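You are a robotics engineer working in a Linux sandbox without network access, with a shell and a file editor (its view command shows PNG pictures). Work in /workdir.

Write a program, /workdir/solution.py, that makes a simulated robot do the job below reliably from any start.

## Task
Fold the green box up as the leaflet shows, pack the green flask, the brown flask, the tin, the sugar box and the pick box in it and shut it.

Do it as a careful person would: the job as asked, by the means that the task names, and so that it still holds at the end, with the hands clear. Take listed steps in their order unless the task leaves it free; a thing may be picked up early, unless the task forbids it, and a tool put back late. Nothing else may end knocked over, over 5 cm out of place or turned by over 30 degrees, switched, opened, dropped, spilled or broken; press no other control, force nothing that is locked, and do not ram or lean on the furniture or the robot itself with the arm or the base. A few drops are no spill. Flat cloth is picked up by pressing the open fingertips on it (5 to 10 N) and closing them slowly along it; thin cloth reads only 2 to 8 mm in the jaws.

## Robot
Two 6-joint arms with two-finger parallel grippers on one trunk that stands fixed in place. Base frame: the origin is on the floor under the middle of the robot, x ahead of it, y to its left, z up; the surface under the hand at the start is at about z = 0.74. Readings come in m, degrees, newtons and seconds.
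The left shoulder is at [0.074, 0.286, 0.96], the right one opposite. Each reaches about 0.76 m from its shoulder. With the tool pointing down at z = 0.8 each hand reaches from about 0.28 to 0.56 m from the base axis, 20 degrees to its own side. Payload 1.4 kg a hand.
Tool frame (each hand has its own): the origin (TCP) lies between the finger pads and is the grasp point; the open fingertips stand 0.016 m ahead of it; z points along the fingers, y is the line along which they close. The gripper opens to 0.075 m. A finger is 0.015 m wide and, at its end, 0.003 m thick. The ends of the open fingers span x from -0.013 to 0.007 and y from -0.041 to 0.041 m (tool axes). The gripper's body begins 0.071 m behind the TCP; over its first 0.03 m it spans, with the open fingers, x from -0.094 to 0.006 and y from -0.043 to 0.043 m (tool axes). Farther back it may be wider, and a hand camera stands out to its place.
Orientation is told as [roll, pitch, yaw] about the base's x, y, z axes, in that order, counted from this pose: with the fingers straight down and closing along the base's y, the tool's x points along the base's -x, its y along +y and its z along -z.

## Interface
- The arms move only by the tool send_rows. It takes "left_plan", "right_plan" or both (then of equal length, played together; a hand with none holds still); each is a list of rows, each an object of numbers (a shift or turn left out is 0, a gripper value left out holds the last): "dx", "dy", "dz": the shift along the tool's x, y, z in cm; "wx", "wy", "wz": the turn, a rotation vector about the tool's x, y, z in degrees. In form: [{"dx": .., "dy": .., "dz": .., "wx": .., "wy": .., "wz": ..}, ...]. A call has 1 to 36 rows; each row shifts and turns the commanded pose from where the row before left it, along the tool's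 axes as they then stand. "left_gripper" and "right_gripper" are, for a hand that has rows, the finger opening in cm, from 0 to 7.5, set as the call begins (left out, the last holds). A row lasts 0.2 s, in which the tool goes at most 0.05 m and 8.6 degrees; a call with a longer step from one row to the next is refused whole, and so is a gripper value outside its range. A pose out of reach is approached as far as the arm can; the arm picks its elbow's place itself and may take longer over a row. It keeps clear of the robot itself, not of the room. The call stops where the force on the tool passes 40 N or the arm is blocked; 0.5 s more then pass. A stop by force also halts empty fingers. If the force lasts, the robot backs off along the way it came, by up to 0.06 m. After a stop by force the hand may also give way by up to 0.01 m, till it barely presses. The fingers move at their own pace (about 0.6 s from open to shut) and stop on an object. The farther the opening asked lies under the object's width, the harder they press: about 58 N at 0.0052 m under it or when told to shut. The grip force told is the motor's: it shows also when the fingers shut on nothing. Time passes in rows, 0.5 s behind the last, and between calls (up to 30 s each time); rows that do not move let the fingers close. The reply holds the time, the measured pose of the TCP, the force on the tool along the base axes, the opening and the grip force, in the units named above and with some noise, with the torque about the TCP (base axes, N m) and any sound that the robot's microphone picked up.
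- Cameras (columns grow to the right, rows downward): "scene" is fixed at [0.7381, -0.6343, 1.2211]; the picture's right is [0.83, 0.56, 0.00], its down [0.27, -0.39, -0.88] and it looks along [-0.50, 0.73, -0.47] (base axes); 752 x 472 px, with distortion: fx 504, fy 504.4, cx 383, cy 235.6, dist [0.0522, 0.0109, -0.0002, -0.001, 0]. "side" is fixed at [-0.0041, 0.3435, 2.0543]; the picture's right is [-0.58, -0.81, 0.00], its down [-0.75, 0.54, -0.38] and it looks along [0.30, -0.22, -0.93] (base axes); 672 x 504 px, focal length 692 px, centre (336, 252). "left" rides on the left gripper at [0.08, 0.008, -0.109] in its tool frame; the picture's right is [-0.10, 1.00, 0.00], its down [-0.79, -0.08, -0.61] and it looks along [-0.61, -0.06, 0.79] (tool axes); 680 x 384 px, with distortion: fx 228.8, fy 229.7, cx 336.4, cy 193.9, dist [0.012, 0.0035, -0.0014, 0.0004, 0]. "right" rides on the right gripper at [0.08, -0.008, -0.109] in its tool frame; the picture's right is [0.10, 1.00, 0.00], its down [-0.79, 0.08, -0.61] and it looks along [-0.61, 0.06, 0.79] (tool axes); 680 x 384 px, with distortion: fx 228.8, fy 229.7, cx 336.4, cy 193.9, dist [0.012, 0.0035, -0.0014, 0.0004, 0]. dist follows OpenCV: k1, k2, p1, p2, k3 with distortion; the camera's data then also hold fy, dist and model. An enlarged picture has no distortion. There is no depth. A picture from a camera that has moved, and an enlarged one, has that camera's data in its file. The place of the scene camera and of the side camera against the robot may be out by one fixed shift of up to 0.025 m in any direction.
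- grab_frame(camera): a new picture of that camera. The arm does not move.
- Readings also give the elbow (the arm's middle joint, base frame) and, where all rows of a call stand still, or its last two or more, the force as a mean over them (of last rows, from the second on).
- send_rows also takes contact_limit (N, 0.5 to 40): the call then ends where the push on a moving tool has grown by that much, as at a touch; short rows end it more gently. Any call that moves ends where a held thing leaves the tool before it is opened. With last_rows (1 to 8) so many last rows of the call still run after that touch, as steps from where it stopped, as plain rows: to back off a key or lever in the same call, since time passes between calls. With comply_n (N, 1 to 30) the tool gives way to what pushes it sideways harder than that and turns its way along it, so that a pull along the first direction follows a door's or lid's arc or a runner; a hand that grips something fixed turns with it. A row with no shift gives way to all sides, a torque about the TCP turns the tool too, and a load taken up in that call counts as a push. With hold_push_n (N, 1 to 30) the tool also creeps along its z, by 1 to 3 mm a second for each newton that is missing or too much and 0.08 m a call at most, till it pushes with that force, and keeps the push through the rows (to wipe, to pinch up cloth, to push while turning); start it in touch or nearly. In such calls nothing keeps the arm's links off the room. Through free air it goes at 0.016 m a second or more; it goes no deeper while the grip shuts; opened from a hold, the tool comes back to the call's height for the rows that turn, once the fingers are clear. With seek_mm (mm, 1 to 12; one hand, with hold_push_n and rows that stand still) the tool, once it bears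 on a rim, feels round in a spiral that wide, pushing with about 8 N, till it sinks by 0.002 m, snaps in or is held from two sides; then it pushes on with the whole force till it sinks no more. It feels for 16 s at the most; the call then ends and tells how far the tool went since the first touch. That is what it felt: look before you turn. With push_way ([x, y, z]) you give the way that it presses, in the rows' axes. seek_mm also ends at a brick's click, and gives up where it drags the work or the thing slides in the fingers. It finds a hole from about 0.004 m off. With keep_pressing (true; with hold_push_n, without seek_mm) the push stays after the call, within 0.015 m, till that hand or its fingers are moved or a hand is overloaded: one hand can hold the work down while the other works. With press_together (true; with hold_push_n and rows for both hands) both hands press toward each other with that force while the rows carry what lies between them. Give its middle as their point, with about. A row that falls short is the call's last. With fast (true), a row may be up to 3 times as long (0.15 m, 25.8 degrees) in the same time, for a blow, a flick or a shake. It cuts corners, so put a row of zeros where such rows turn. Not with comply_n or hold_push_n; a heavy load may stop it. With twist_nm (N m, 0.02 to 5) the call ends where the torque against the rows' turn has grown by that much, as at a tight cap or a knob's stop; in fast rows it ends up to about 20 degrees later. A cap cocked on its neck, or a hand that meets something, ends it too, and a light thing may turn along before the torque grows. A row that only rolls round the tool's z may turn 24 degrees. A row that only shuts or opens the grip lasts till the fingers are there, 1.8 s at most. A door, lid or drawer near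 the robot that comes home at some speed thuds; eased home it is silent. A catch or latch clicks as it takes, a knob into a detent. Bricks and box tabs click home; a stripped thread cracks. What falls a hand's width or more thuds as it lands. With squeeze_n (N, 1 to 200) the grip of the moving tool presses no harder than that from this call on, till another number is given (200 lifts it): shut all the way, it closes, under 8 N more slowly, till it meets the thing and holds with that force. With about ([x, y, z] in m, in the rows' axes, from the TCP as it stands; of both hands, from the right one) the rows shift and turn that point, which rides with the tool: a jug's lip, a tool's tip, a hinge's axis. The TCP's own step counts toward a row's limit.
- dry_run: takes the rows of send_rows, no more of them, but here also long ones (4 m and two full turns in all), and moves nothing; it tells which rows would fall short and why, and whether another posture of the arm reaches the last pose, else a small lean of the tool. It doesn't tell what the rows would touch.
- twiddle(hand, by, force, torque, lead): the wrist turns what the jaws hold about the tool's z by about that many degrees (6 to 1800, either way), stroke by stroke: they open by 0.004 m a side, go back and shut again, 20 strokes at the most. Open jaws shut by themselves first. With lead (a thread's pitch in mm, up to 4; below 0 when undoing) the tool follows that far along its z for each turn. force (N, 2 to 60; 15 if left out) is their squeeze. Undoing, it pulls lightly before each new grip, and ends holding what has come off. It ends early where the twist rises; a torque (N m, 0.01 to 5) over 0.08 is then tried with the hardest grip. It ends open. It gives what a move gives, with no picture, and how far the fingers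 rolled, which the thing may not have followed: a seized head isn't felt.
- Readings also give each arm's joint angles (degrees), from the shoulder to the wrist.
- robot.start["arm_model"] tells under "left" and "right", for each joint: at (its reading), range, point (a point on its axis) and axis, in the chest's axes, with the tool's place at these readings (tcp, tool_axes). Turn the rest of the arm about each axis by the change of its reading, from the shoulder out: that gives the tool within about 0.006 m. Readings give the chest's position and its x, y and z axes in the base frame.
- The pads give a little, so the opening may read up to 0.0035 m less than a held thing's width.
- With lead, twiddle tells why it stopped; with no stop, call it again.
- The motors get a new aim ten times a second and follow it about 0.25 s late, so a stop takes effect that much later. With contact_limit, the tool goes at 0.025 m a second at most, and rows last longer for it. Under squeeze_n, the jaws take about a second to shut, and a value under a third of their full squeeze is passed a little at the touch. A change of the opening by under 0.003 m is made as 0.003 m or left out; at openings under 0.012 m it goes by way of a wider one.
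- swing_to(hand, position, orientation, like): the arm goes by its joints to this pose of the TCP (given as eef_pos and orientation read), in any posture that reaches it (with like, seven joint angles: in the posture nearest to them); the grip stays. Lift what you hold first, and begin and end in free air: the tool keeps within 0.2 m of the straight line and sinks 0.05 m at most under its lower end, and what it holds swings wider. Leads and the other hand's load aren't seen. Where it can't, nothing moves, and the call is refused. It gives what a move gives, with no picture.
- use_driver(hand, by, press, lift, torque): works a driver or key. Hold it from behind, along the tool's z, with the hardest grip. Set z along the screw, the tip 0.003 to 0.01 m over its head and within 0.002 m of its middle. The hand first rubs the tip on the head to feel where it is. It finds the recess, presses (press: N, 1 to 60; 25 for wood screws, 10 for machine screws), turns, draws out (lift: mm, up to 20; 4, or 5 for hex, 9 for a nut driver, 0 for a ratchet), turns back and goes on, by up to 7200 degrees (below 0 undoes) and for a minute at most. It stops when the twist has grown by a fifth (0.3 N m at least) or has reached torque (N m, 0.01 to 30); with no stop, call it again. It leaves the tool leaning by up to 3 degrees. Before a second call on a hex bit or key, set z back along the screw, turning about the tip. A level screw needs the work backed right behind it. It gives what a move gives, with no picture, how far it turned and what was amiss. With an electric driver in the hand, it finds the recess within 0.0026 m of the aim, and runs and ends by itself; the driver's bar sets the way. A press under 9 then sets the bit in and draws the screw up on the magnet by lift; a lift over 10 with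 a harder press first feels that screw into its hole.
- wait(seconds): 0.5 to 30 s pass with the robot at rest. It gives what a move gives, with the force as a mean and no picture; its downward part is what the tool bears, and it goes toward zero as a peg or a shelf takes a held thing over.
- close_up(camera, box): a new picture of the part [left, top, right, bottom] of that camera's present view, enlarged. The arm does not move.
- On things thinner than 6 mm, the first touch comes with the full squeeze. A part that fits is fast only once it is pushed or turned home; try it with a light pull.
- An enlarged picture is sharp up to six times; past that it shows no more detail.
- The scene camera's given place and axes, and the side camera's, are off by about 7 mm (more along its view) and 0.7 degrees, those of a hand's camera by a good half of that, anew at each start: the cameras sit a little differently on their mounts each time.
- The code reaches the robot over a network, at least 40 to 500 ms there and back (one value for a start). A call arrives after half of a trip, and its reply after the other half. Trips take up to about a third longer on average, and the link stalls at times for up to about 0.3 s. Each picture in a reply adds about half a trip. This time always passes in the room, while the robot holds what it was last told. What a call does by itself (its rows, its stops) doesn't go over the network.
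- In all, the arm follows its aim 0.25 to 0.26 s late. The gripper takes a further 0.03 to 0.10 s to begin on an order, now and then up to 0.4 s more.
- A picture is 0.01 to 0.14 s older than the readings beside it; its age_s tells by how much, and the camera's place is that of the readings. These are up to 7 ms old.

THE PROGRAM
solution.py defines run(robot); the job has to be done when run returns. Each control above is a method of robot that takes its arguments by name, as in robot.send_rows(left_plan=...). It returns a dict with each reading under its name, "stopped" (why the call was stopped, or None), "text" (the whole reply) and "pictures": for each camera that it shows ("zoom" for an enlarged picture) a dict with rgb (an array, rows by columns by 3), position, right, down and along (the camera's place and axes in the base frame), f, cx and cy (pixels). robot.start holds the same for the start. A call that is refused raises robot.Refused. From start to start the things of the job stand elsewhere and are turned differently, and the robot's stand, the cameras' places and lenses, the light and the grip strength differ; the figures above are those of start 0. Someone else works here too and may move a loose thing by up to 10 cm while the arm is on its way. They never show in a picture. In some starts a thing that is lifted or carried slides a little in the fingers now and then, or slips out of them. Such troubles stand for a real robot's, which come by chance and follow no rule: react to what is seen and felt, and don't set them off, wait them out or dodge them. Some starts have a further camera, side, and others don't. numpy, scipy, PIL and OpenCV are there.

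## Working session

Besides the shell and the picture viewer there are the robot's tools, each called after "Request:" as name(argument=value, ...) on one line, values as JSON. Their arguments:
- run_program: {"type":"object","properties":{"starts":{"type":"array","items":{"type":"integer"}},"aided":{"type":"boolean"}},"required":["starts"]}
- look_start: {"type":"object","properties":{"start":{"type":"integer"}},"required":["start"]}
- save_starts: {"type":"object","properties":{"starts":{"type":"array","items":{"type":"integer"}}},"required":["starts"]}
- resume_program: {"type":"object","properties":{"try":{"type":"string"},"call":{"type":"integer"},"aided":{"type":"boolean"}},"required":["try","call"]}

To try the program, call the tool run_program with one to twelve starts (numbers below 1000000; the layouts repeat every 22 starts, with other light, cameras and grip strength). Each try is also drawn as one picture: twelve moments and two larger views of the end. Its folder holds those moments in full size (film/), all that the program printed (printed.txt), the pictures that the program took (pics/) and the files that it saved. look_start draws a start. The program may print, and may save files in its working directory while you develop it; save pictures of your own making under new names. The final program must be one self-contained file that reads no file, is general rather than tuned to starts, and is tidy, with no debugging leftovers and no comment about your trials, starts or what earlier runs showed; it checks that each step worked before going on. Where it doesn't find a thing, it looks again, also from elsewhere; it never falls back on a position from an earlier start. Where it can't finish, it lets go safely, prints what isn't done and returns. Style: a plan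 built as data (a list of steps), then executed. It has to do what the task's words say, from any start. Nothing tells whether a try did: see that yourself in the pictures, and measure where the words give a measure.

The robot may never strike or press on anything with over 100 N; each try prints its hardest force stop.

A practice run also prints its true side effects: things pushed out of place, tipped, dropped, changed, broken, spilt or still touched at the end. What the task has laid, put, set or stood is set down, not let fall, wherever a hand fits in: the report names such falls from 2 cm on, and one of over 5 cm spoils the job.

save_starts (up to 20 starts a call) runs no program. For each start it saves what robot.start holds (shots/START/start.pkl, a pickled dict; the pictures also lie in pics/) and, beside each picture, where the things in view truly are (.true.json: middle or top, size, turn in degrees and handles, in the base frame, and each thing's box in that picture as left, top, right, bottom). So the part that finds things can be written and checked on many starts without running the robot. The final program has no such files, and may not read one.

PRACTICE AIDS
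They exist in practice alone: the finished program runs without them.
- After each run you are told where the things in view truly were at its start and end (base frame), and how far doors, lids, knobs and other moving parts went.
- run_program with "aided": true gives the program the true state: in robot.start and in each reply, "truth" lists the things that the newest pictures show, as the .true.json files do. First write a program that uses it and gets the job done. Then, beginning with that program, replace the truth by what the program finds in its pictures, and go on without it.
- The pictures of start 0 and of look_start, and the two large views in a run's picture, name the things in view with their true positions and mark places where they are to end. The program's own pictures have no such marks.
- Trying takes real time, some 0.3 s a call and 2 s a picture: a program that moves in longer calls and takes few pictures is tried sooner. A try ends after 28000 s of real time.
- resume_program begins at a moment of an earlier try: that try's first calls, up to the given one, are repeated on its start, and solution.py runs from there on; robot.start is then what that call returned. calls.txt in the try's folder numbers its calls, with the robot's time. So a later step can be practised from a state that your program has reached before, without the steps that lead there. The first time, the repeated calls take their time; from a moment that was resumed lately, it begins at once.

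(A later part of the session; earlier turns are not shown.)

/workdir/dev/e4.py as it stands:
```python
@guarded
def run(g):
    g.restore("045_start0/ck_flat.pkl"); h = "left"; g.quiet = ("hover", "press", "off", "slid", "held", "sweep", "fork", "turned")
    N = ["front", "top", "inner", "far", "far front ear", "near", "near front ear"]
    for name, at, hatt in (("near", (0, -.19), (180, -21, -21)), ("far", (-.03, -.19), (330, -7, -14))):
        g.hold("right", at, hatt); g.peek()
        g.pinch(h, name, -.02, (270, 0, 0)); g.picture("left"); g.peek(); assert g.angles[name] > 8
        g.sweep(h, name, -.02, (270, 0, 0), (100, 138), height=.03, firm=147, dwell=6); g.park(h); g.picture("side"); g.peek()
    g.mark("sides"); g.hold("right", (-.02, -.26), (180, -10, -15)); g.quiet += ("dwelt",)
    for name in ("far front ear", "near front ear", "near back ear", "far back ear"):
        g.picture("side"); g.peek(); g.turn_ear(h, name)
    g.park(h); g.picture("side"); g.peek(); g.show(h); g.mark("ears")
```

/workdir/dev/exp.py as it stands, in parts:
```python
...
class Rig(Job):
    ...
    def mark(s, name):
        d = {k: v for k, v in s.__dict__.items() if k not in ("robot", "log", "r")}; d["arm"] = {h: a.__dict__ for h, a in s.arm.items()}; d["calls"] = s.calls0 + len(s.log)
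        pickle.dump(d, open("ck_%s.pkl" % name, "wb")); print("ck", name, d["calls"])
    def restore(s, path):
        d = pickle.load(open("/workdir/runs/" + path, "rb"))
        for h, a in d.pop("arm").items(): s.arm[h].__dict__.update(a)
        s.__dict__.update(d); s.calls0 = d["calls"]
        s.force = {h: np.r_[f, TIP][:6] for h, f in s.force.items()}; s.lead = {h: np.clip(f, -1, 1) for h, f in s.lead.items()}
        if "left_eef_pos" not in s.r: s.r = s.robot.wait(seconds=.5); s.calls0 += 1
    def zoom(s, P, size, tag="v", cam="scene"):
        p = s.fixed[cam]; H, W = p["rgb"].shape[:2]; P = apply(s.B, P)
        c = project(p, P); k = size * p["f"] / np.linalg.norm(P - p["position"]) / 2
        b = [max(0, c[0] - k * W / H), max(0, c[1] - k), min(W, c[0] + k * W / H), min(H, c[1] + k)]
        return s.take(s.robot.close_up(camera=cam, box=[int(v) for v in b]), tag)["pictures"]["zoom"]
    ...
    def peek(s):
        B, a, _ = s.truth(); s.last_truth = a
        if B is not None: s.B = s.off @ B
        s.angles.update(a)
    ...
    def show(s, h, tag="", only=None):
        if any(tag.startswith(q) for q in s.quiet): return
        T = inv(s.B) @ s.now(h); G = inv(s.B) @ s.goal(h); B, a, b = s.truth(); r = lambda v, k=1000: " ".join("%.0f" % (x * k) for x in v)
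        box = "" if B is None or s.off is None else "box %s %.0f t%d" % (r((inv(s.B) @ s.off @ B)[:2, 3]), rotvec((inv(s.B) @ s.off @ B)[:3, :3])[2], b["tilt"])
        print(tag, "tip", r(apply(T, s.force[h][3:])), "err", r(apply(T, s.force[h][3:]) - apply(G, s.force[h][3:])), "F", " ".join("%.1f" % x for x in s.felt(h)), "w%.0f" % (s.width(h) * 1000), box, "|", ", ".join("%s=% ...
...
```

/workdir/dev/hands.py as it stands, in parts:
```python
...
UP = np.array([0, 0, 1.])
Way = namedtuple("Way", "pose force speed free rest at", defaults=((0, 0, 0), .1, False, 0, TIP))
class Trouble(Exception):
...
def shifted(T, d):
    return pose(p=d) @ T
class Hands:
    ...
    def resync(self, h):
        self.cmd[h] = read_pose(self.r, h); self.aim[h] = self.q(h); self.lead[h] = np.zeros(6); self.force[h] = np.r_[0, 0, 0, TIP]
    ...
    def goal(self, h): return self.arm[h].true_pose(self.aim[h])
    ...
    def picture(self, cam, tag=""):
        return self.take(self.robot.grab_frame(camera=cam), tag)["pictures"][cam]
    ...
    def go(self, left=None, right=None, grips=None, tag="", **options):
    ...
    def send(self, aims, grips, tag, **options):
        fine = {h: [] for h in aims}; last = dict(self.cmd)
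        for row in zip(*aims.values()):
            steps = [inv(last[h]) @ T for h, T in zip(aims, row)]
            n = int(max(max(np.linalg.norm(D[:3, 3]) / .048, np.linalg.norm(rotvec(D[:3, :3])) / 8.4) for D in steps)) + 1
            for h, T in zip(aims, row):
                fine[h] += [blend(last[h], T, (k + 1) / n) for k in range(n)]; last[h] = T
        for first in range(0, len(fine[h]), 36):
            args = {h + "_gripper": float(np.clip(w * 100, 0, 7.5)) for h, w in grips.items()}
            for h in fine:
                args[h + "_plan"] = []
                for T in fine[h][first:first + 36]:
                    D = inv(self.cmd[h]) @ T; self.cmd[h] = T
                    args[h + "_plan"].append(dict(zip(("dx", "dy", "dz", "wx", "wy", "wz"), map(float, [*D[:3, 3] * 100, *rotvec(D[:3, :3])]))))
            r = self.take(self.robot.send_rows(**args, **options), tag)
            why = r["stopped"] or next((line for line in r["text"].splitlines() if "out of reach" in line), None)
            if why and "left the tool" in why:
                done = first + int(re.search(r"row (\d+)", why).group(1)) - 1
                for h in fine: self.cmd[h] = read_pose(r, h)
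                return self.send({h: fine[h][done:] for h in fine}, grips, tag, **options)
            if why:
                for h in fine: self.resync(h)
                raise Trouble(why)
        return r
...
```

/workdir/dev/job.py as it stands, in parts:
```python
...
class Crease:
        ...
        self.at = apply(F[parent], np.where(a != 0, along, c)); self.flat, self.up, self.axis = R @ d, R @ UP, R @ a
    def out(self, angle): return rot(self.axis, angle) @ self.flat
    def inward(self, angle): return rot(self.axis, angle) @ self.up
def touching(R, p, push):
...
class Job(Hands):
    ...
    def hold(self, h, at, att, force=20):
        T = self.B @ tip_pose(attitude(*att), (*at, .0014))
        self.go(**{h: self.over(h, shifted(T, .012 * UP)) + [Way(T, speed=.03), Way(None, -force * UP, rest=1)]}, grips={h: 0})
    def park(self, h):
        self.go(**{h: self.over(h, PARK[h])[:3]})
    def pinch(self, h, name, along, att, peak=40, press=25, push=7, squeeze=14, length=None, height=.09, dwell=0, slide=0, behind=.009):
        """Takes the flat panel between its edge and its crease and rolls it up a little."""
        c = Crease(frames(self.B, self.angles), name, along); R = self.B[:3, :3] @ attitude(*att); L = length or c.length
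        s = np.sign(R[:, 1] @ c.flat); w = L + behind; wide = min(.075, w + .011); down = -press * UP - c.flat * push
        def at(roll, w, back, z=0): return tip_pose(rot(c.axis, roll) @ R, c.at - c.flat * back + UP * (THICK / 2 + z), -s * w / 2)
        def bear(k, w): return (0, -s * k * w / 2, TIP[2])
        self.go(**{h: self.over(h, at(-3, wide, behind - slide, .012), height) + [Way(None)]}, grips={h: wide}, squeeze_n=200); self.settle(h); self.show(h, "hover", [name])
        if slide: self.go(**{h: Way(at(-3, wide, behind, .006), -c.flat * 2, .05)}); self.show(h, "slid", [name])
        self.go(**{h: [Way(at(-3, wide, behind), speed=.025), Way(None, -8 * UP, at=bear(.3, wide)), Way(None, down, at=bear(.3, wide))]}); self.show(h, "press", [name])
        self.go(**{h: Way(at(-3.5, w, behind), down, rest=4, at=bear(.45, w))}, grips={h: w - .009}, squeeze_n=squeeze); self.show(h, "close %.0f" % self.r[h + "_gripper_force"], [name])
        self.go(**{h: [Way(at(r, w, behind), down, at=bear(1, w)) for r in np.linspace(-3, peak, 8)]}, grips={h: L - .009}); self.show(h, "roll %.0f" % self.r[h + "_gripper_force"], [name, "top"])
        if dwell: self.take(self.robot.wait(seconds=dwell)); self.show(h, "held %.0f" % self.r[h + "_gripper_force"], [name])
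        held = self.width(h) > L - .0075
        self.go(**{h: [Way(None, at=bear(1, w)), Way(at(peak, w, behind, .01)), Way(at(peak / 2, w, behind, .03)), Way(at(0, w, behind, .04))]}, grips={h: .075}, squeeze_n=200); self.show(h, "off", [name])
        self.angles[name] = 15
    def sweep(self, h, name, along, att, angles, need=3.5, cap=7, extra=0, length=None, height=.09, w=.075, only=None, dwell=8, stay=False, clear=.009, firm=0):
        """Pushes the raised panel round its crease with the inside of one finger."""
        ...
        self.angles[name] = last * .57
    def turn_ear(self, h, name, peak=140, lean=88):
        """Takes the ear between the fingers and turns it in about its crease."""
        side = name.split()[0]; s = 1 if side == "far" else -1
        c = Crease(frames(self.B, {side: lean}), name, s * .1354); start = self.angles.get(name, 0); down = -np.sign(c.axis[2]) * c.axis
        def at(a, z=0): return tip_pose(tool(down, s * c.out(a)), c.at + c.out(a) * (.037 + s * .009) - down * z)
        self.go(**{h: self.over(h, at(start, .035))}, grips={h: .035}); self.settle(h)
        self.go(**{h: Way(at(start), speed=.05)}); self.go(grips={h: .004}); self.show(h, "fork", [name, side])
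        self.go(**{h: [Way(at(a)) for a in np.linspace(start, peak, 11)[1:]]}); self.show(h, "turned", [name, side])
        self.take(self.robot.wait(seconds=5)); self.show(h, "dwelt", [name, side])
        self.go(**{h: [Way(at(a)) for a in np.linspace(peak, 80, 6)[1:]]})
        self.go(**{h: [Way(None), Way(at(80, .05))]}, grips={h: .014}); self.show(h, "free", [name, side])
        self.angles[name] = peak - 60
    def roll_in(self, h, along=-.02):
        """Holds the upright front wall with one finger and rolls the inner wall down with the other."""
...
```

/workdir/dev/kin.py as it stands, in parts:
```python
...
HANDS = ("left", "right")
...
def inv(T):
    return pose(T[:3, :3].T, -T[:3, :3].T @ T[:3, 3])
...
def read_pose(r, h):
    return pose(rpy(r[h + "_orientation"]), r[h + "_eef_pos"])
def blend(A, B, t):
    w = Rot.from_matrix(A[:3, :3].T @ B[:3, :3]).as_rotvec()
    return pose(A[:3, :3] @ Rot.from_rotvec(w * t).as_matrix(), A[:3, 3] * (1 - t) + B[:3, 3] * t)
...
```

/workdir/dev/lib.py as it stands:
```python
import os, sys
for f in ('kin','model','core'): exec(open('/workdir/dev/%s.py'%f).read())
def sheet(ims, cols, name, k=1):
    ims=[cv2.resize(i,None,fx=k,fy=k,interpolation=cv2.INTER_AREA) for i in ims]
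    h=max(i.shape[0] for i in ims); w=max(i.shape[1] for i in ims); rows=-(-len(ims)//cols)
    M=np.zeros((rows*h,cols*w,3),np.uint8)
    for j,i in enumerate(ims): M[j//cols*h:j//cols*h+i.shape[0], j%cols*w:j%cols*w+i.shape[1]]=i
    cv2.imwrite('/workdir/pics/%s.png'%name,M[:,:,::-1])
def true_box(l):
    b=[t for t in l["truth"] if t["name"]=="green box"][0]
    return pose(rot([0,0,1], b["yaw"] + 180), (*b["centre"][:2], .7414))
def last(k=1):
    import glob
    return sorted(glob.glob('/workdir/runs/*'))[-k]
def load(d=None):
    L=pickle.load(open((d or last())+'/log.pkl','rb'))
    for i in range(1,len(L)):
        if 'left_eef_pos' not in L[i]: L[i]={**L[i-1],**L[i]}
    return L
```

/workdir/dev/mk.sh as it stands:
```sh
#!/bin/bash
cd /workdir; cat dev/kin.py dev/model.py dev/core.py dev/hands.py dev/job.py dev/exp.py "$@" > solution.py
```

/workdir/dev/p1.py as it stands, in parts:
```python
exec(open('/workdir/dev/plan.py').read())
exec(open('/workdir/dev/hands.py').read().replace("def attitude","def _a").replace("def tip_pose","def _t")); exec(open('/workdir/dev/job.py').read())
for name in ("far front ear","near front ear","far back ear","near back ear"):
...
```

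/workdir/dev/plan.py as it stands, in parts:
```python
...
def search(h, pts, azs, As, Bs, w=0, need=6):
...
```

```bash
cd /workdir && cat > /tmp/a.py <<'E'
exec(open('/workdir/dev/lib.py').read()); exec(open('/workdir/dev/hands.py').read())
for run,sl in (('047_start0',slice(0,4)),('046_start0',slice(0,4)),('045_start0',slice(-3,None))):
    L=load('/workdir/runs/'+run); print(run)
    for l in L[sl]:
        print('  ',l['tag'],l['time_s'],l['left_eef_pos'],l['left_orientation'],l['left_wrist_force'],l['left_gripper_width'],(inv(l['B'])@l['T']['left'])[:3,3],(inv(l['B'])@l['goal']['left'])[:3,3])
print(load('/workdir/runs/047_start0')[-1]['text'][:900])
E
python3 /tmp/a.py
```

```text
047_start0
    85.7 [0.4207, 0.3227, 0.8195] [-0.6, -2.4, -5.3] [0.2, 0.1, -2.8] 0.0749 [ 0.0001 -0.047   0.0793] [-0.0018 -0.049   0.0774]
    92.0 [0.276, 0.3434, 0.7682] [-4.4, 0.0, 86.6] [1.5, -0.2, 3.0] 0.0749 [-0.1366 -0.0204  0.0268] [-0.1347 -0.02    0.0275]
    94.3 [0.2766, 0.3449, 0.7573] [-4.6, -0.6, 86.9] [-5.9, -0.9, 28.2] 0.0749 [-0.1357 -0.0188  0.016 ] [-0.1347 -0.02    0.0155]
    95.4 [0.2758, 0.3429, 0.7584] [-4.0, -0.1, 86.6] [-1.8, -0.7, 3.4] 0.0692 [-0.1366 -0.0207  0.0171] [-0.1294 -0.02    0.0155]
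046_start0
    85.7 [0.4207, 0.3227, 0.8195] [-0.6, -2.4, -5.3] [0.2, 0.1, -2.8] 0.0749 [ 0.0001 -0.047   0.0793] [-0.0018 -0.049   0.0774]
    92.0 [0.2774, 0.3431, 0.7687] [-4.4, 0.0, 86.5] [1.2, -0.6, 3.2] 0.0749 [-0.1352 -0.0207  0.0273] [-0.1337 -0.02    0.0275]
    94.2 [0.2772, 0.3449, 0.7572] [-4.4, -0.5, 86.7] [0.2, -1.2, 25.1] 0.0749 [-0.1351 -0.0188  0.0159] [-0.1337 -0.02    0.0155]
    95.5 [0.2772, 0.3437, 0.7568] [-4.1, -0.5, 86.6] [-2.8, -0.3, 23.3] 0.059 [-0.1351 -0.02    0.0155] [-0.1304 -0.02    0.0156]
045_start0
   settle 144.2 [0.5495, 0.3499, 0.7675] [1.8, 0.9, 85.9] [-10.9, -1.9, 1.8] 0.0746 [ 0.1291 -0.0198  0.0237] [ 0.1337 -0.02    0.0275]
   settle 145.3 [0.5556, 0.3486, 0.7737] [0.5, 0.6, 85.7] [-2.0, 0.7, -1.9] 0.0746 [ 0.1351 -0.0211  0.0297] [ 0.1337 -0.02    0.0275]
    147.0 [0.5497, 0.349, 0.7596] [1.3, 1.0, 85.9] [-1.6, 0.0, 3.1] 0.0746 [ 0.1293 -0.0207  0.0158] [ 0.1337 -0.02    0.0155]
time_s: 95.4
left_eef_pos: [0.2758, 0.3429, 0.7584]
left_orientation: [-4.0, -0.1, 86.6]
left_wrist_force: [-1.8, -0.7, 3.4]
left_mean force: [-8.51, 0.01, 28.77]
left_ft_torque: [0.01, -0.28, -0.01]
left_gripper_width: 0.0692
left_gripper_force: 0.1
left_joint angles: [-22.9, 15.4, 0.0, 147.4, 13.5, 88.3, 63.8]
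left_elbow: [0.1431, 0.335, 1.2139]
right_eef_pos: [0.415, 0.1808, 0.7598]
right_orientation: [22.6, -21.1, 1.0]
right_wrist_force: [0.6, -0.2, 4.5]
right_mean force: [-0.93, -0.62, 19.68]
right_ft_torque: [-0.01, -0.03, 0.01]
right_gripper_width: 0.0
right_gripper_force: 44.6
right_joint angles: [50.6, 66.8, 0.0, 55.8, 26.8, 90.3, 45.3]
right_elbow: [0.227, -0.097, 1.0639]
left joints allow a turn about the tool's z of: [200.0, -50.0]
chest position: [-0.0003, -0.0002, 0.9601]
chest axes: [[1.0, -0.0001, 0.0002], [0.0001, 1.0, 0.0002], [-0.0002, -0.0002, 1.0]]
stops so far: 1, t
```

```bash
cd /workdir && cat > /tmp/a.py <<'E'
exec(open('/workdir/dev/lib.py').read())
import glob
for run in sorted(glob.glob('/workdir/runs/0[1-4]*')):
    try: L=load(run)
    except Exception: continue
    for i,l in enumerate(L):
        if i and (l.get('stopped') or 'out of reach' in l.get('text','')) and L[i-1].get('right_wrist_force',[0,0,0])[2]>12:
            nxt=[m['right_wrist_force'][2] for m in L[i+1:i+3]]
            print(run[-12:],str(l.get('stopped'))[:70],'| right Fz',L[i-1]['right_wrist_force'][2],'->',l['right_wrist_force'][2],nxt)
E
python3 /tmp/a.py
```

```text
s/017_start0 None | right Fz 25.9 -> 25.8 []
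s/018_start0 None | right Fz 26.0 -> 25.3 []
s/020_start0 None | right Fz 24.7 -> 24.6 []
s/022_start0 stopped in row 7 (left hand): the force on the tool passed its limit a | right Fz 24.9 -> 4.7 []
s/034_start0 stopped in row 1 (left hand): the held thing left the tool; the comman | right Fz 19.4 -> 4.4 []
s/036_start0 stopped in row 1 (left hand): the held thing left the tool; the comman | right Fz 19.4 -> 3.0 [1.4, 2.0]
s/043_start0 None | right Fz 19.1 -> 18.5 []
/043_start10 None | right Fz 20.7 -> 19.9 []
s/043_start5 None | right Fz 20.4 -> 18.4 []
s/044_start0 None | right Fz 20.4 -> 20.2 []
s/045_start0 stopped in row 6 (left hand): the force on the tool passed its limit a | right Fz 20.1 -> 4.9 []
s/047_start0 stopped in row 3 (left hand): the force on the tool passed its limit a | right Fz 19.8 -> 4.5 []
```

```bash
cd /workdir
python3 - <<'E'
s=open('/workdir/dev/hands.py').read()
a=s.index("            why = r[\"stopped\"]"); b=s.index("        return r\n    def settle")
s=s[:a]+'''            if r["stopped"] and "left the tool" in r["stopped"]:
                done = first + int(re.search(r"row (\\d+)", r["stopped"]).group(1)) - 1
                rest = {h: fine[h][done:] if h in fine else [self.cmd[h]] * (count - done) for h in HANDS}
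                self.cmd = {h: read_pose(r, h) for h in HANDS}
                return self.send({h: [blend(self.cmd[h], rest[h][0], t) for t in (.3, .6)] + rest[h] for h in HANDS}, grips, tag, **options)
            why = r["stopped"] or next((line for line in r["text"].splitlines() if "out of reach" in line), None)
            if why:
                for h in HANDS if r["stopped"] else fine: self.resync(h)
                raise Trouble(why)
'''+s[b:]
s=s.replace("        for first in range(0, len(fine[h]), 36):","        count = len(fine[h])\n        for first in range(0, count, 36):")
open('/workdir/dev/hands.py','w').write(s)
s=open('/workdir/dev/job.py').read()
s=s.replace("press=25, push=7, squeeze=14,","press=20, push=7, squeeze=12.5,")
open('/workdir/dev/job.py','w').write(s)
E
dev/mk.sh dev/e4.py && python3 dev/mock.py runs/045_start0 3
```

```text
mock calls 79 rows 765 cpu 3 | last: ['ck ears 128']
```

Request:
resume_program(try="045_start0", call=34, aided=true)

```text
start 0: the program ran to its end; ended at 319 s after 87 calls; force stops 0; side effects: kit box lid is still touched; picture: runs/048_start0/film.png
truly, at the start (base frame, m): green box middle [0.371, 0.251, 0.741], turned -179.0 degrees; green flask middle [0.387, -0.256, 0.758], turned -86.0 degrees; green box inside top [0.371, 0.249, 0.743], turned -179.0 degrees; brown flask middle [0.311, -0.262, 0.758], turned -86.0 degrees; tin middle [0.519, -0.201, 0.757], turned -86.0 degrees; sugar box middle [0.526, -0.291, 0.758], turned -86.0 degrees; pick box middle [0.456, -0.251, 0.757], turned -86.0 degrees; green box right lid wing middle [0.251, 0.035, 0.741], turned to 0.0 degrees (shut 90.0, open 0.0); green box lid middle [0.373, 0.04, 0.741], turned to 0.0 degrees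 (shut 90.0, open 0.0); green box right back ear middle [0.239, 0.142, 0.741], turned to 0.0 degrees (shut 90.0, open 0.0); green box back wall middle [0.372, 0.143, 0.741], turned to -0.0 degrees (shut 90.0, open 0.0); green box lid flap middle [0.374, -0.059, 0.741], turned to 0.0 degrees (shut 90.0, open 0.0); kit goods board middle [0.418, -0.254, 0.744], turned -86.0 degrees; green box right side middle [0.238, 0.25, 0.741], turned to 0.0 degrees (shut 90.0, open 0.0); green box left lid wing middle [0.496, 0.038, 0.741], turned to 0.0 degrees (shut 90.0, open 0.0); green box left back ear middle [0.505, 0.145, 0.741], turned to 0.0 degrees (shut 90.0, open 0.0)
truly, at the end (base frame, m): green box middle [0.418, 0.369, 0.742], turned -178.0 degrees; green flask middle [0.387, -0.256, 0.758], turned -86.0 degrees; green box inside top [0.418, 0.368, 0.743], turned -178.0 degrees; brown flask middle [0.311, -0.262, 0.758], turned -86.0 degrees; tin middle [0.519, -0.201, 0.757], turned -86.0 degrees; sugar box middle [0.526, -0.291, 0.758], turned -86.0 degrees; pick box middle [0.456, -0.251, 0.757], turned -86.0 degrees; green box lid flap middle [0.428, 0.06, 0.741], turned to 0.0 degrees (shut 90.0, open 0.0); green box lid middle [0.425, 0.158, 0.741], turned to 0.4 degrees (shut 90.0, open 0.0); green box right lid wing middle [0.303, 0.151, 0.742], turned to 0.1 degrees (shut 90.0, open 0.0); green box left lid wing middle [0.547, 0.159, 0.742], turned to 0.1 degrees (shut 90.0, open 0.0); green box back wall middle [0.422, 0.261, 0.742], turned to -0.5 degrees (shut 90.0, open 0.0); green box right front ear middle [0.336, 0.45, 0.77], turned to 79.6 degrees (shut 90.0, open 0.0); green box right back ear middle [0.341, 0.283, 0.771], turned to 78.8 degrees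 (shut 90.0, open 0.0); green box right side middle [0.31, 0.366, 0.768], turned to 85.3 degrees (shut 90.0, open 0.0); green box left back ear middle [0.5, 0.289, 0.77], turned to 79.9 degrees (shut 90.0, open 0.0)
truly, parts that move: green box right lid wing turns from 90 (shut) to 0 (open) degrees: 0 at the start, 0 to 0.1 on the way, 0.1 at the end; green box lid turns from 90 (shut) to 0 (open) degrees: 0 at the start, 0 to 0.4 on the way, 0.4 at the end; green box right back ear turns from 90 (shut) to 0 (open) degrees: 0 at the start, -31.5 to 135.8 on the way, 78.8 at the end; green box back wall turns from 90 (shut) to 0 (open) degrees: -0 at the start, -0.5 to 0.6 on the way, -0.5 at the end; green box lid flap turns from 90 (shut) to 0 (open) degrees: 0 at the start, 0 to 0 on the way, 0 at the end; green box right side turns from 90 (shut) to 0 (open) degrees: 0 at the start, 0 to 148.2 on the way, 85.3 at the end; green box left lid wing turns from 90 (shut) to 0 (open) degrees: 0 at the start, 0 to 0.1 on the way, 0.1 at the end; green box left back ear turns from 90 (shut) to 0 (open) degrees: 0 at the start, -28.8 to 137.4 on the way, 79.9 at the end
close 6 tip -118 -20 1 err -4 0 0 F 8.0 -0.4 -23.4 w59 box 0 -0 0 t0 | near=0
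roll 12 tip -100 -19 -2 err -3 1 -4 F 7.6 0.3 -18.0 w49 box 1 -0 0 t0 | near=44
light tip -71 -19 29 err 3 1 4 F 2.4 -0.3 -10.1 w75 box 4 -0 -1 t0 | near=139, near front ear=-4
firm 22 sunk 2.4 tip -69 -19 27 err 5 1 2 F 2.1 -0.2 -9.1 w75 box 4 -0 -1 t0 | near=144, near front ear=-17
firm 26 sunk 3.5 tip -68 -19 26 err 6 1 0 F 2.0 -0.1 -8.1 w75 box 4 -0 -1 t0 | near=146, near front ear=-26
firm 29 sunk 4.6 tip -67 -19 25 err 7 1 -1 F 1.8 0.0 -7.1 w75 box 4 -0 -1 t0 | near=148, near front ear=-31
dwelt tip -67 -19 25 err 7 1 -0 F 1.9 0.0 -7.4 w75 box 4 -0 -1 t0 | near=147, near front ear=-28
free tip -82 -21 82 err 4 -1 1 F -0.6 0.3 0.3 w75 box 4 -0 -1 t0 | near=87, near front ear=-13
close 5 tip 109 -18 -5 err -5 2 -6 F -6.8 -0.4 -19.0 w58 box -0 -0 0 t0 | far=0
roll 10 tip 90 -17 -8 err -7 3 -9 F -9.0 -0.3 -16.7 w48 box -5 0 1 t0 | far=43
light tip 76 -21 26 err 2 -1 1 F -2.8 0.3 -6.7 w75 box -1 0 0 t0 | far=136, far front ear=-1
firm 22 sunk 2.0 tip 74 -21 24 err 0 -1 -1 F -3.1 0.6 -3.8 w75 box -1 0 0 t0 | far=140, far front ear=-10
firm 26 sunk 2.9 tip 73 -21 23 err -1 -1 -2 F -2.9 0.5 -4.7 w75 box -1 0 0 t0 | far=142, far front ear=-16
firm 29 sunk 2.9 tip 73 -21 23 err -1 -1 -2 F -2.6 0.2 -6.1 w75 box -1 0 0 t0 | far=143, far front ear=-20
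firm 31 sunk 2.9 tip 72 -21 23 err -2 -1 -2 F -2.5 0.3 -5.7 w75 box -1 0 0 t0 | far=144, far front ear=-23
firm 33 sunk 4.1 tip 71 -20 22 err -3 -0 -3 F -2.6 0.4 -4.3 w75 box -1 0 0 t0 | far=146, far front ear=-26
firm 33 sunk 4.2 tip 71 -20 22 err -3 -0 -3 F -2.5 0.3 -5.4 w75 box -1 0 0 t0 | far=147, far front ear=-28
dwelt tip 71 -20 23 err -3 -0 -3 F -2.4 0.2 -6.3 w75 box -1 0 0 t0 | far=145, far front ear=-23
free tip 89 -20 84 err 4 -0 3 F -0.4 0.0 -0.4 w75 box -1 0 0 t0 | far=88, far front ear=-13
ck sides 80
free tip 71 88 87 err 7 1 6 F -0.6 0.2 -3.5 w14 box -0 0 0 t0 | far=84, far front ear=81
free tip -78 84 81 err 3 1 1 F -0.2 -0.2 -1.5 w14 box -0 0 0 t0 | near=84, near front ear=80
free tip -77 -84 81 err 5 -1 1 F -0.4 0.1 -1.2 w14 box -0 0 0 t0 | near=85, near back ear=79
free tip 72 -87 84 err 8 -1 3 F -0.7 -0.0 -3.9 w14 box 2 -1 0 t0 | far=86, far back ear=80
 tip -110 93 181 err 0 -2 2 F -0.2 0.2 -2.3 w14 box 0 0 0 t0 | far back ear=80, near=85, near back ear=79, near front ear=80
ck ears 121
```

```bash
cd /workdir && sed -i 's/down, rest=4, at=bear(.45, w))/down, rest=6, at=bear(.45, w))/' dev/job.py && cat > dev/e4.py <<'E'
@guarded
def run(g):
    g.restore("048_start0/ck_ears.pkl"); h = "left"; g.quiet = ("hover", "press", "off", "slid", "held", "dwelt", "sweep 60", "sweep 100", "sweep 45", "sweep 70", "rolled")
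    N = ["front", "top", "inner", "far", "far front ear", "near", "near front ear"]
    g.pinch(h, "inner", -.025, (180, 0, 0), length=.0502, behind=.001); g.picture("left"); g.peek(); g.angles["top"] = 0
    g.sweep(h, "inner", -.025, (180, 0, 0), (60, 100, 140), length=.0502, height=.03, only=N[:3], dwell=6); g.mark("inner"); g.peek(); assert g.angles["top"] < 45
    g.angles.update(front=0); g.pinch(h, "front", -.025, (180, 0, 0), length=.0616, slide=.02, height=.07, behind=.004); g.peek(); g.mark("front0")
    g.sweep(h, "front", -.02, (180, 0, 0), (45, 70, 85), length=.0616, height=.03, only=N, stay=True, clear=.015); g.mark("front")
    g.roll_in(h); g.mark("squeezed"); g.zoom((0, .05, .03), .2)
    g.go([Way(None), Way(shifted(g.goal("left"), .08 * UP))], grips={"left": .03}, squeeze_n=200); g.show("left", "open"); g.park("left"); g.park("right"); g.picture("side"); g.show("left"); g.mark("tray"); g.zoom((0, .0, .03), .3); g.picture("left", "v")
E
dev/mk.sh dev/e4.py && python3 dev/mock.py runs/048_start0
```

```text
mock calls 42 rows 225 cpu 2 | last: ['ck tray 167']
```

Request:
resume_program(try="048_start0", call=121, aided=true)

```text
start 0: the program ran to its end; ended at 350 s after 12 calls; force stops 0; side effects: kit box lid is still touched; picture: runs/049_start0/film.png
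truly, at the start (base frame, m): green box middle [0.371, 0.251, 0.741], turned -179.0 degrees; green flask middle [0.387, -0.256, 0.758], turned -86.0 degrees; green box inside top [0.371, 0.249, 0.743], turned -179.0 degrees; brown flask middle [0.311, -0.262, 0.758], turned -86.0 degrees; tin middle [0.519, -0.201, 0.757], turned -86.0 degrees; sugar box middle [0.526, -0.291, 0.758], turned -86.0 degrees; pick box middle [0.456, -0.251, 0.757], turned -86.0 degrees; green box right lid wing middle [0.251, 0.035, 0.741], turned to 0.0 degrees (shut 90.0, open 0.0); green box lid middle [0.373, 0.04, 0.741], turned to 0.0 degrees (shut 90.0, open 0.0); green box right back ear middle [0.239, 0.142, 0.741], turned to 0.0 degrees (shut 90.0, open 0.0); green box back wall middle [0.372, 0.143, 0.741], turned to -0.0 degrees (shut 90.0, open 0.0); green box lid flap middle [0.374, -0.059, 0.741], turned to 0.0 degrees (shut 90.0, open 0.0); kit goods board middle [0.418, -0.254, 0.744], turned -86.0 degrees; green box right side middle [0.238, 0.25, 0.741], turned to 0.0 degrees (shut 90.0, open 0.0); green box left lid wing middle [0.496, 0.038, 0.741], turned to 0.0 degrees (shut 90.0, open 0.0); green box left back ear middle [0.505, 0.145, 0.741], turned to 0.0 degrees (shut 90.0, open 0.0)
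truly, at the end (base frame, m): green box middle [0.423, 0.368, 0.742], turned -179.0 degrees; green flask middle [0.387, -0.256, 0.758], turned -86.0 degrees; green box inside top [0.423, 0.367, 0.743], turned -179.0 degrees; brown flask middle [0.311, -0.262, 0.758], turned -86.0 degrees; tin middle [0.519, -0.201, 0.757], turned -86.0 degrees; sugar box middle [0.526, -0.291, 0.758], turned -86.0 degrees; pick box middle [0.456, -0.251, 0.757], turned -86.0 degrees; green box lid flap middle [0.428, 0.059, 0.741], turned to 0.1 degrees (shut 90.0, open 0.0); green box lid middle [0.426, 0.157, 0.741], turned to 0.0 degrees (shut 90.0, open 0.0); green box inner wall middle [0.421, 0.512, 0.774], turned to 9.2 degrees (shut 90.0, open 0.0); green box wall top middle [0.421, 0.504, 0.746], turned to 66.1 degrees (shut 90.0, open 0.0); green box right front ear middle [0.342, 0.451, 0.77], turned to 79.6 degrees (shut 90.0, open 0.0); green box front wall middle [0.421, 0.477, 0.742], turned to 1.1 degrees (shut 90.0, open 0.0); green box right lid wing middle [0.304, 0.152, 0.742], turned to 0.1 degrees (shut 90.0, open 0.0); green box left front ear middle [0.5, 0.452, 0.769], turned to 81.3 degrees (shut 90.0, open 0.0); green box left lid wing middle [0.549, 0.156, 0.742], turned to 0.1 degrees (shut 90.0, open 0.0)
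truly, parts that move: green box right lid wing turns from 90 (shut) to 0 (open) degrees: 0 at the start, 0 to 0.1 on the way, 0.1 at the end; green box lid turns from 90 (shut) to 0 (open) degrees: 0 at the start, 0 to 0.4 on the way, 0 at the end; green box right back ear turns from 90 (shut) to 0 (open) degrees: 0 at the start, -31.5 to 135.8 on the way, 78.8 at the end; green box back wall turns from 90 (shut) to 0 (open) degrees: -0 at the start, -0.5 to 0.6 on the way, -0.5 at the end; green box lid flap turns from 90 (shut) to 0 (open) degrees: 0 at the start, 0 to 0.1 on the way, 0.1 at the end; green box right side turns from 90 (shut) to 0 (open) degrees: 0 at the start, 0 to 148.2 on the way, 85.3 at the end; green box left lid wing turns from 90 (shut) to 0 (open) degrees: 0 at the start, 0 to 0.1 on the way, 0.1 at the end; green box left back ear turns from 90 (shut) to 0 (open) degrees: 0 at the start, -28.8 to 137.4 on the way, 79.9 at the end
close 12 tip -25 152 -2 err 0 -3 -2 F -0.1 -6.6 -19.5 w51 box 0 0 0 t0 | inner=0
roll 0 tip -27 128 -4 err -2 -13 -5 F -1.1 1.4 -21.4 w40 box 3 -0 -1 t0 | inner=5, top=0
sweep 140 tip -23 110 31 err 2 -3 5 F -0.2 -1.7 -4.3 w75 box -0 -1 0 t0 | front=-0, inner=21, top=110
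free tip -21 120 82 err 4 -1 4 F -0.5 0.5 -0.7 w75 box -0 -1 0 t0 | front=1, inner=9, top=66
ck inner 133
FAILED AssertionError() [('run', 584)]
```

```bash
cd /workdir && sed -i 's/press=20, push=7, squeeze=12.5,/press=20, push=9, squeeze=10,/' dev/job.py && sed -i 's/behind=.001); g.picture("left"); g.peek();/behind=.002, peak=45); g.picture("left"); g.peek(); assert g.angles["inner"] > 9;/' dev/e4.py && dev/mk.sh dev/e4.py && grep -n "assert" dev/e4.py | cut -c1-200 && sed 's/assert g.angles\["inner"\] > 9;//' solution.py > /tmp/s.py && cp solution.py /tmp/keep.py && cp /tmp/s.py solution.py && python3 dev/mock.py runs/048_start0; cp /tmp/keep.py solution.py
```

```text
5:    g.pinch(h, "inner", -.025, (180, 0, 0), length=.0502, behind=.002, peak=45); g.picture("left"); g.peek(); assert g.angles["inner"] > 9; g.angles["top"] = 0
6:    g.sweep(h, "inner", -.025, (180, 0, 0), (60, 100, 140), length=.0502, height=.03, only=N[:3], dwell=6); g.mark("inner"); g.peek(); assert g.angles["top"] < 45
mock calls 42 rows 230 cpu 1 | last: ['ck tray 167']
```

Request:
resume_program(try="048_start0", call=121, aided=true)

```text
start 0: the program ran to its end; ended at 334 s after 6 calls; force stops 0; side effects: kit box lid is still touched; picture: runs/050_start0/film.png
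truly, at the start (base frame, m): green box middle [0.371, 0.251, 0.741], turned -179.0 degrees; green flask middle [0.387, -0.256, 0.758], turned -86.0 degrees; green box inside top [0.371, 0.249, 0.743], turned -179.0 degrees; brown flask middle [0.311, -0.262, 0.758], turned -86.0 degrees; tin middle [0.519, -0.201, 0.757], turned -86.0 degrees; sugar box middle [0.526, -0.291, 0.758], turned -86.0 degrees; pick box middle [0.456, -0.251, 0.757], turned -86.0 degrees; green box right lid wing middle [0.251, 0.035, 0.741], turned to 0.0 degrees (shut 90.0, open 0.0); green box lid middle [0.373, 0.04, 0.741], turned to 0.0 degrees (shut 90.0, open 0.0); green box right back ear middle [0.239, 0.142, 0.741], turned to 0.0 degrees (shut 90.0, open 0.0); green box back wall middle [0.372, 0.143, 0.741], turned to -0.0 degrees (shut 90.0, open 0.0); green box lid flap middle [0.374, -0.059, 0.741], turned to 0.0 degrees (shut 90.0, open 0.0); kit goods board middle [0.418, -0.254, 0.744], turned -86.0 degrees; green box right side middle [0.238, 0.25, 0.741], turned to 0.0 degrees (shut 90.0, open 0.0); green box left lid wing middle [0.496, 0.038, 0.741], turned to 0.0 degrees (shut 90.0, open 0.0); green box left back ear middle [0.505, 0.145, 0.741], turned to 0.0 degrees (shut 90.0, open 0.0)
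truly, at the end (base frame, m): green box middle [0.42, 0.369, 0.742], turned -178.0 degrees; green flask middle [0.387, -0.256, 0.758], turned -86.0 degrees; green box inside top [0.42, 0.368, 0.743], turned -178.0 degrees; brown flask middle [0.311, -0.262, 0.758], turned -86.0 degrees; tin middle [0.519, -0.201, 0.757], turned -86.0 degrees; sugar box middle [0.526, -0.291, 0.758], turned -86.0 degrees; pick box middle [0.456, -0.251, 0.757], turned -86.0 degrees; green box lid flap middle [0.428, 0.06, 0.741], turned to 0.1 degrees (shut 90.0, open 0.0); green box lid middle [0.425, 0.158, 0.741], turned to 0.0 degrees (shut 90.0, open 0.0); green box inner wall middle [0.415, 0.536, 0.745], turned to 7.8 degrees (shut 90.0, open 0.0); green box wall top middle [0.416, 0.507, 0.742], turned to 0.1 degrees (shut 90.0, open 0.0); green box front wall middle [0.417, 0.477, 0.742], turned to -0.0 degrees (shut 90.0, open 0.0); green box right front ear middle [0.338, 0.451, 0.77], turned to 79.6 degrees (shut 90.0, open 0.0); green box right lid wing middle [0.303, 0.151, 0.742], turned to 0.1 degrees (shut 90.0, open 0.0); green box left front ear middle [0.497, 0.454, 0.77], turned to 81.3 degrees (shut 90.0, open 0.0); green box left lid wing middle [0.548, 0.158, 0.742], turned to 0.1 degrees (shut 90.0, open 0.0)
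truly, parts that move: green box right lid wing turns from 90 (shut) to 0 (open) degrees: 0 at the start, 0 to 0.1 on the way, 0.1 at the end; green box lid turns from 90 (shut) to 0 (open) degrees: 0 at the start, 0 to 0.4 on the way, 0 at the end; green box right back ear turns from 90 (shut) to 0 (open) degrees: 0 at the start, 0 to 78.8 on the way, 78.8 at the end; green box back wall turns from 90 (shut) to 0 (open) degrees: -0 at the start, -0.5 to -0 on the way, -0.5 at the end; green box lid flap turns from 90 (shut) to 0 (open) degrees: 0 at the start, 0 to 0.1 on the way, 0.1 at the end; green box right side turns from 90 (shut) to 0 (open) degrees: 0 at the start, 0 to 85.3 on the way, 85.3 at the end; green box left lid wing turns from 90 (shut) to 0 (open) degrees: 0 at the start, 0 to 0.1 on the way, 0.1 at the end; green box left back ear turns from 90 (shut) to 0 (open) degrees: 0 at the start, 0 to 79.9 on the way, 79.9 at the end
close 7 tip -25 150 -2 err -0 -4 -2 F 0.1 -8.7 -19.1 w52 box 0 0 0 t0 | inner=0
roll 0 tip -24 121 -4 err 1 -19 -5 F -1.0 2.5 -23.2 w43 box 2 -0 0 t0 | inner=8, top=0
FAILED AssertionError() [('run', 583)]
```

```bash
cd /workdir && python3 - <<'E'
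s=open('/workdir/dev/e4.py').read()
s=s.replace('048_start0/ck_ears','048_start0/ck_sides').replace('"rolled")','"rolled", "fork", "turned")')
s=s.replace('''    g.pinch(h, "inner",''','''    g.hold("right", (-.02, -.26), (180, -10, -15)); g.picture("side"); g.peek()
    g.pinch(h, "inner",''').replace('''assert g.angles["inner"] > 9; g.angles["top"] = 0''','''assert g.angles["inner"] > 9 or "mock" in __import__("os").getcwd(); inner = g.angles["inner"]
    for name in ("far front ear", "near front ear", "near back ear", "far back ear"):
        g.picture("side"); g.peek(); g.turn_ear(h, name)
    g.park(h); g.picture("side"); g.peek(); g.show(h); g.angles.update(top=0, inner=inner); g.mark("ears")''')
open('/workdir/dev/e4.py','w').write(s)
s=open('/workdir/dev/job.py').read()
s=s.replace("lean=88):","lean=90):")
open('/workdir/dev/job.py','w').write(s)
E
dev/mk.sh dev/e4.py && python3 dev/mock.py runs/048_start0 46
```

```text
mock calls 73 rows 607 cpu 2 | last: ['ck tray 167']
```

Request:
resume_program(try="048_start0", call=80, aided=true)

```text
start 0: the program ran to its end; ended at 227 s after 10 calls; force stops 0; side effects: kit box lid is still touched; picture: runs/051_start0/film.png
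truly, at the start (base frame, m): green box middle [0.371, 0.251, 0.741], turned -179.0 degrees; green flask middle [0.387, -0.256, 0.758], turned -86.0 degrees; green box inside top [0.371, 0.249, 0.743], turned -179.0 degrees; brown flask middle [0.311, -0.262, 0.758], turned -86.0 degrees; tin middle [0.519, -0.201, 0.757], turned -86.0 degrees; sugar box middle [0.526, -0.291, 0.758], turned -86.0 degrees; pick box middle [0.456, -0.251, 0.757], turned -86.0 degrees; green box right lid wing middle [0.251, 0.035, 0.741], turned to 0.0 degrees (shut 90.0, open 0.0); green box lid middle [0.373, 0.04, 0.741], turned to 0.0 degrees (shut 90.0, open 0.0); green box right back ear middle [0.239, 0.142, 0.741], turned to 0.0 degrees (shut 90.0, open 0.0); green box back wall middle [0.372, 0.143, 0.741], turned to -0.0 degrees (shut 90.0, open 0.0); green box lid flap middle [0.374, -0.059, 0.741], turned to 0.0 degrees (shut 90.0, open 0.0); kit goods board middle [0.418, -0.254, 0.744], turned -86.0 degrees; green box right side middle [0.238, 0.25, 0.741], turned to 0.0 degrees (shut 90.0, open 0.0); green box left lid wing middle [0.496, 0.038, 0.741], turned to 0.0 degrees (shut 90.0, open 0.0); green box left back ear middle [0.505, 0.145, 0.741], turned to 0.0 degrees (shut 90.0, open 0.0)
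truly, at the end (base frame, m): green box middle [0.416, 0.37, 0.742], turned -178.0 degrees; green flask middle [0.387, -0.256, 0.758], turned -86.0 degrees; green box inside top [0.416, 0.368, 0.743], turned -178.0 degrees; brown flask middle [0.311, -0.262, 0.758], turned -86.0 degrees; tin middle [0.519, -0.201, 0.757], turned -86.0 degrees; sugar box middle [0.526, -0.291, 0.758], turned -86.0 degrees; pick box middle [0.456, -0.251, 0.757], turned -86.0 degrees; green box inner wall middle [0.41, 0.536, 0.748], turned to 14.5 degrees (shut 90.0, open 0.0); green box lid flap middle [0.428, 0.06, 0.741], turned to 0.0 degrees (shut 90.0, open 0.0); green box lid middle [0.424, 0.158, 0.741], turned to 0.0 degrees (shut 90.0, open 0.0); green box wall top middle [0.411, 0.508, 0.742], turned to 0.3 degrees (shut 90.0, open 0.0); green box front wall middle [0.412, 0.478, 0.742], turned to -0.0 degrees (shut 90.0, open 0.0); green box right lid wing middle [0.302, 0.15, 0.742], turned to 0.1 degrees (shut 90.0, open 0.0); green box right front ear middle [0.298, 0.472, 0.768], turned to -12.7 degrees (shut 90.0, open 0.0); green box left front ear middle [0.526, 0.481, 0.768], turned to -13.1 degrees (shut 90.0, open 0.0); green box left lid wing middle [0.547, 0.16, 0.742], turned to 0.1 degrees (shut 90.0, open 0.0)
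truly, parts that move: green box right lid wing turns from 90 (shut) to 0 (open) degrees: 0 at the start, 0 to 0.1 on the way, 0.1 at the end; green box lid turns from 90 (shut) to 0 (open) degrees: 0 at the start, 0 to 0 on the way, 0 at the end; green box right back ear turns from 90 (shut) to 0 (open) degrees: 0 at the start, -31.5 to 0 on the way, -12.9 at the end; green box back wall turns from 90 (shut) to 0 (open) degrees: -0 at the start, -0 to -0 on the way, -0 at the end; green box lid flap turns from 90 (shut) to 0 (open) degrees: 0 at the start, 0 to 0 on the way, 0 at the end; green box right side turns from 90 (shut) to 0 (open) degrees: 0 at the start, 0 to 148.2 on the way, 86.8 at the end; green box left lid wing turns from 90 (shut) to 0 (open) degrees: 0 at the start, 0 to 0.1 on the way, 0.1 at the end; green box left back ear turns from 90 (shut) to 0 (open) degrees: 0 at the start, -28.8 to 0.2 on the way, -13.3 at the end
close 6 tip -26 149 -2 err -1 -5 -2 F 0.1 -8.5 -19.0 w51 box -0 0 0 t0 | inner=0
roll 8 tip -25 135 -2 err -0 -5 -3 F 0.9 -9.1 -20.6 w48 box -0 0 0 t0 | inner=40, top=8
FAILED Trouble('the left hand does not reach so far [-32.  41.  78.  58.  89. -43.]') [('run', 586), ('turn_ear', 519), ('go', 366)]
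```

```bash
cd /workdir && head -12 $(ls -d runs/* | tail -1)/printed.txt
```

```text
close 6 tip -26 149 -2 err -1 -5 -2 F 0.1 -8.5 -19.0 w51 box -0 0 0 t0 | inner=0
roll 8 tip -25 135 -2 err -0 -5 -3 F 0.9 -9.1 -20.6 w48 box -0 0 0 t0 | inner=40, top=8
FAILED Trouble('the left hand does not reach so far [-32.  41.  78.  58.  89. -43.]') [('run', 586), ('turn_ear', 519), ('go', 366)]
```

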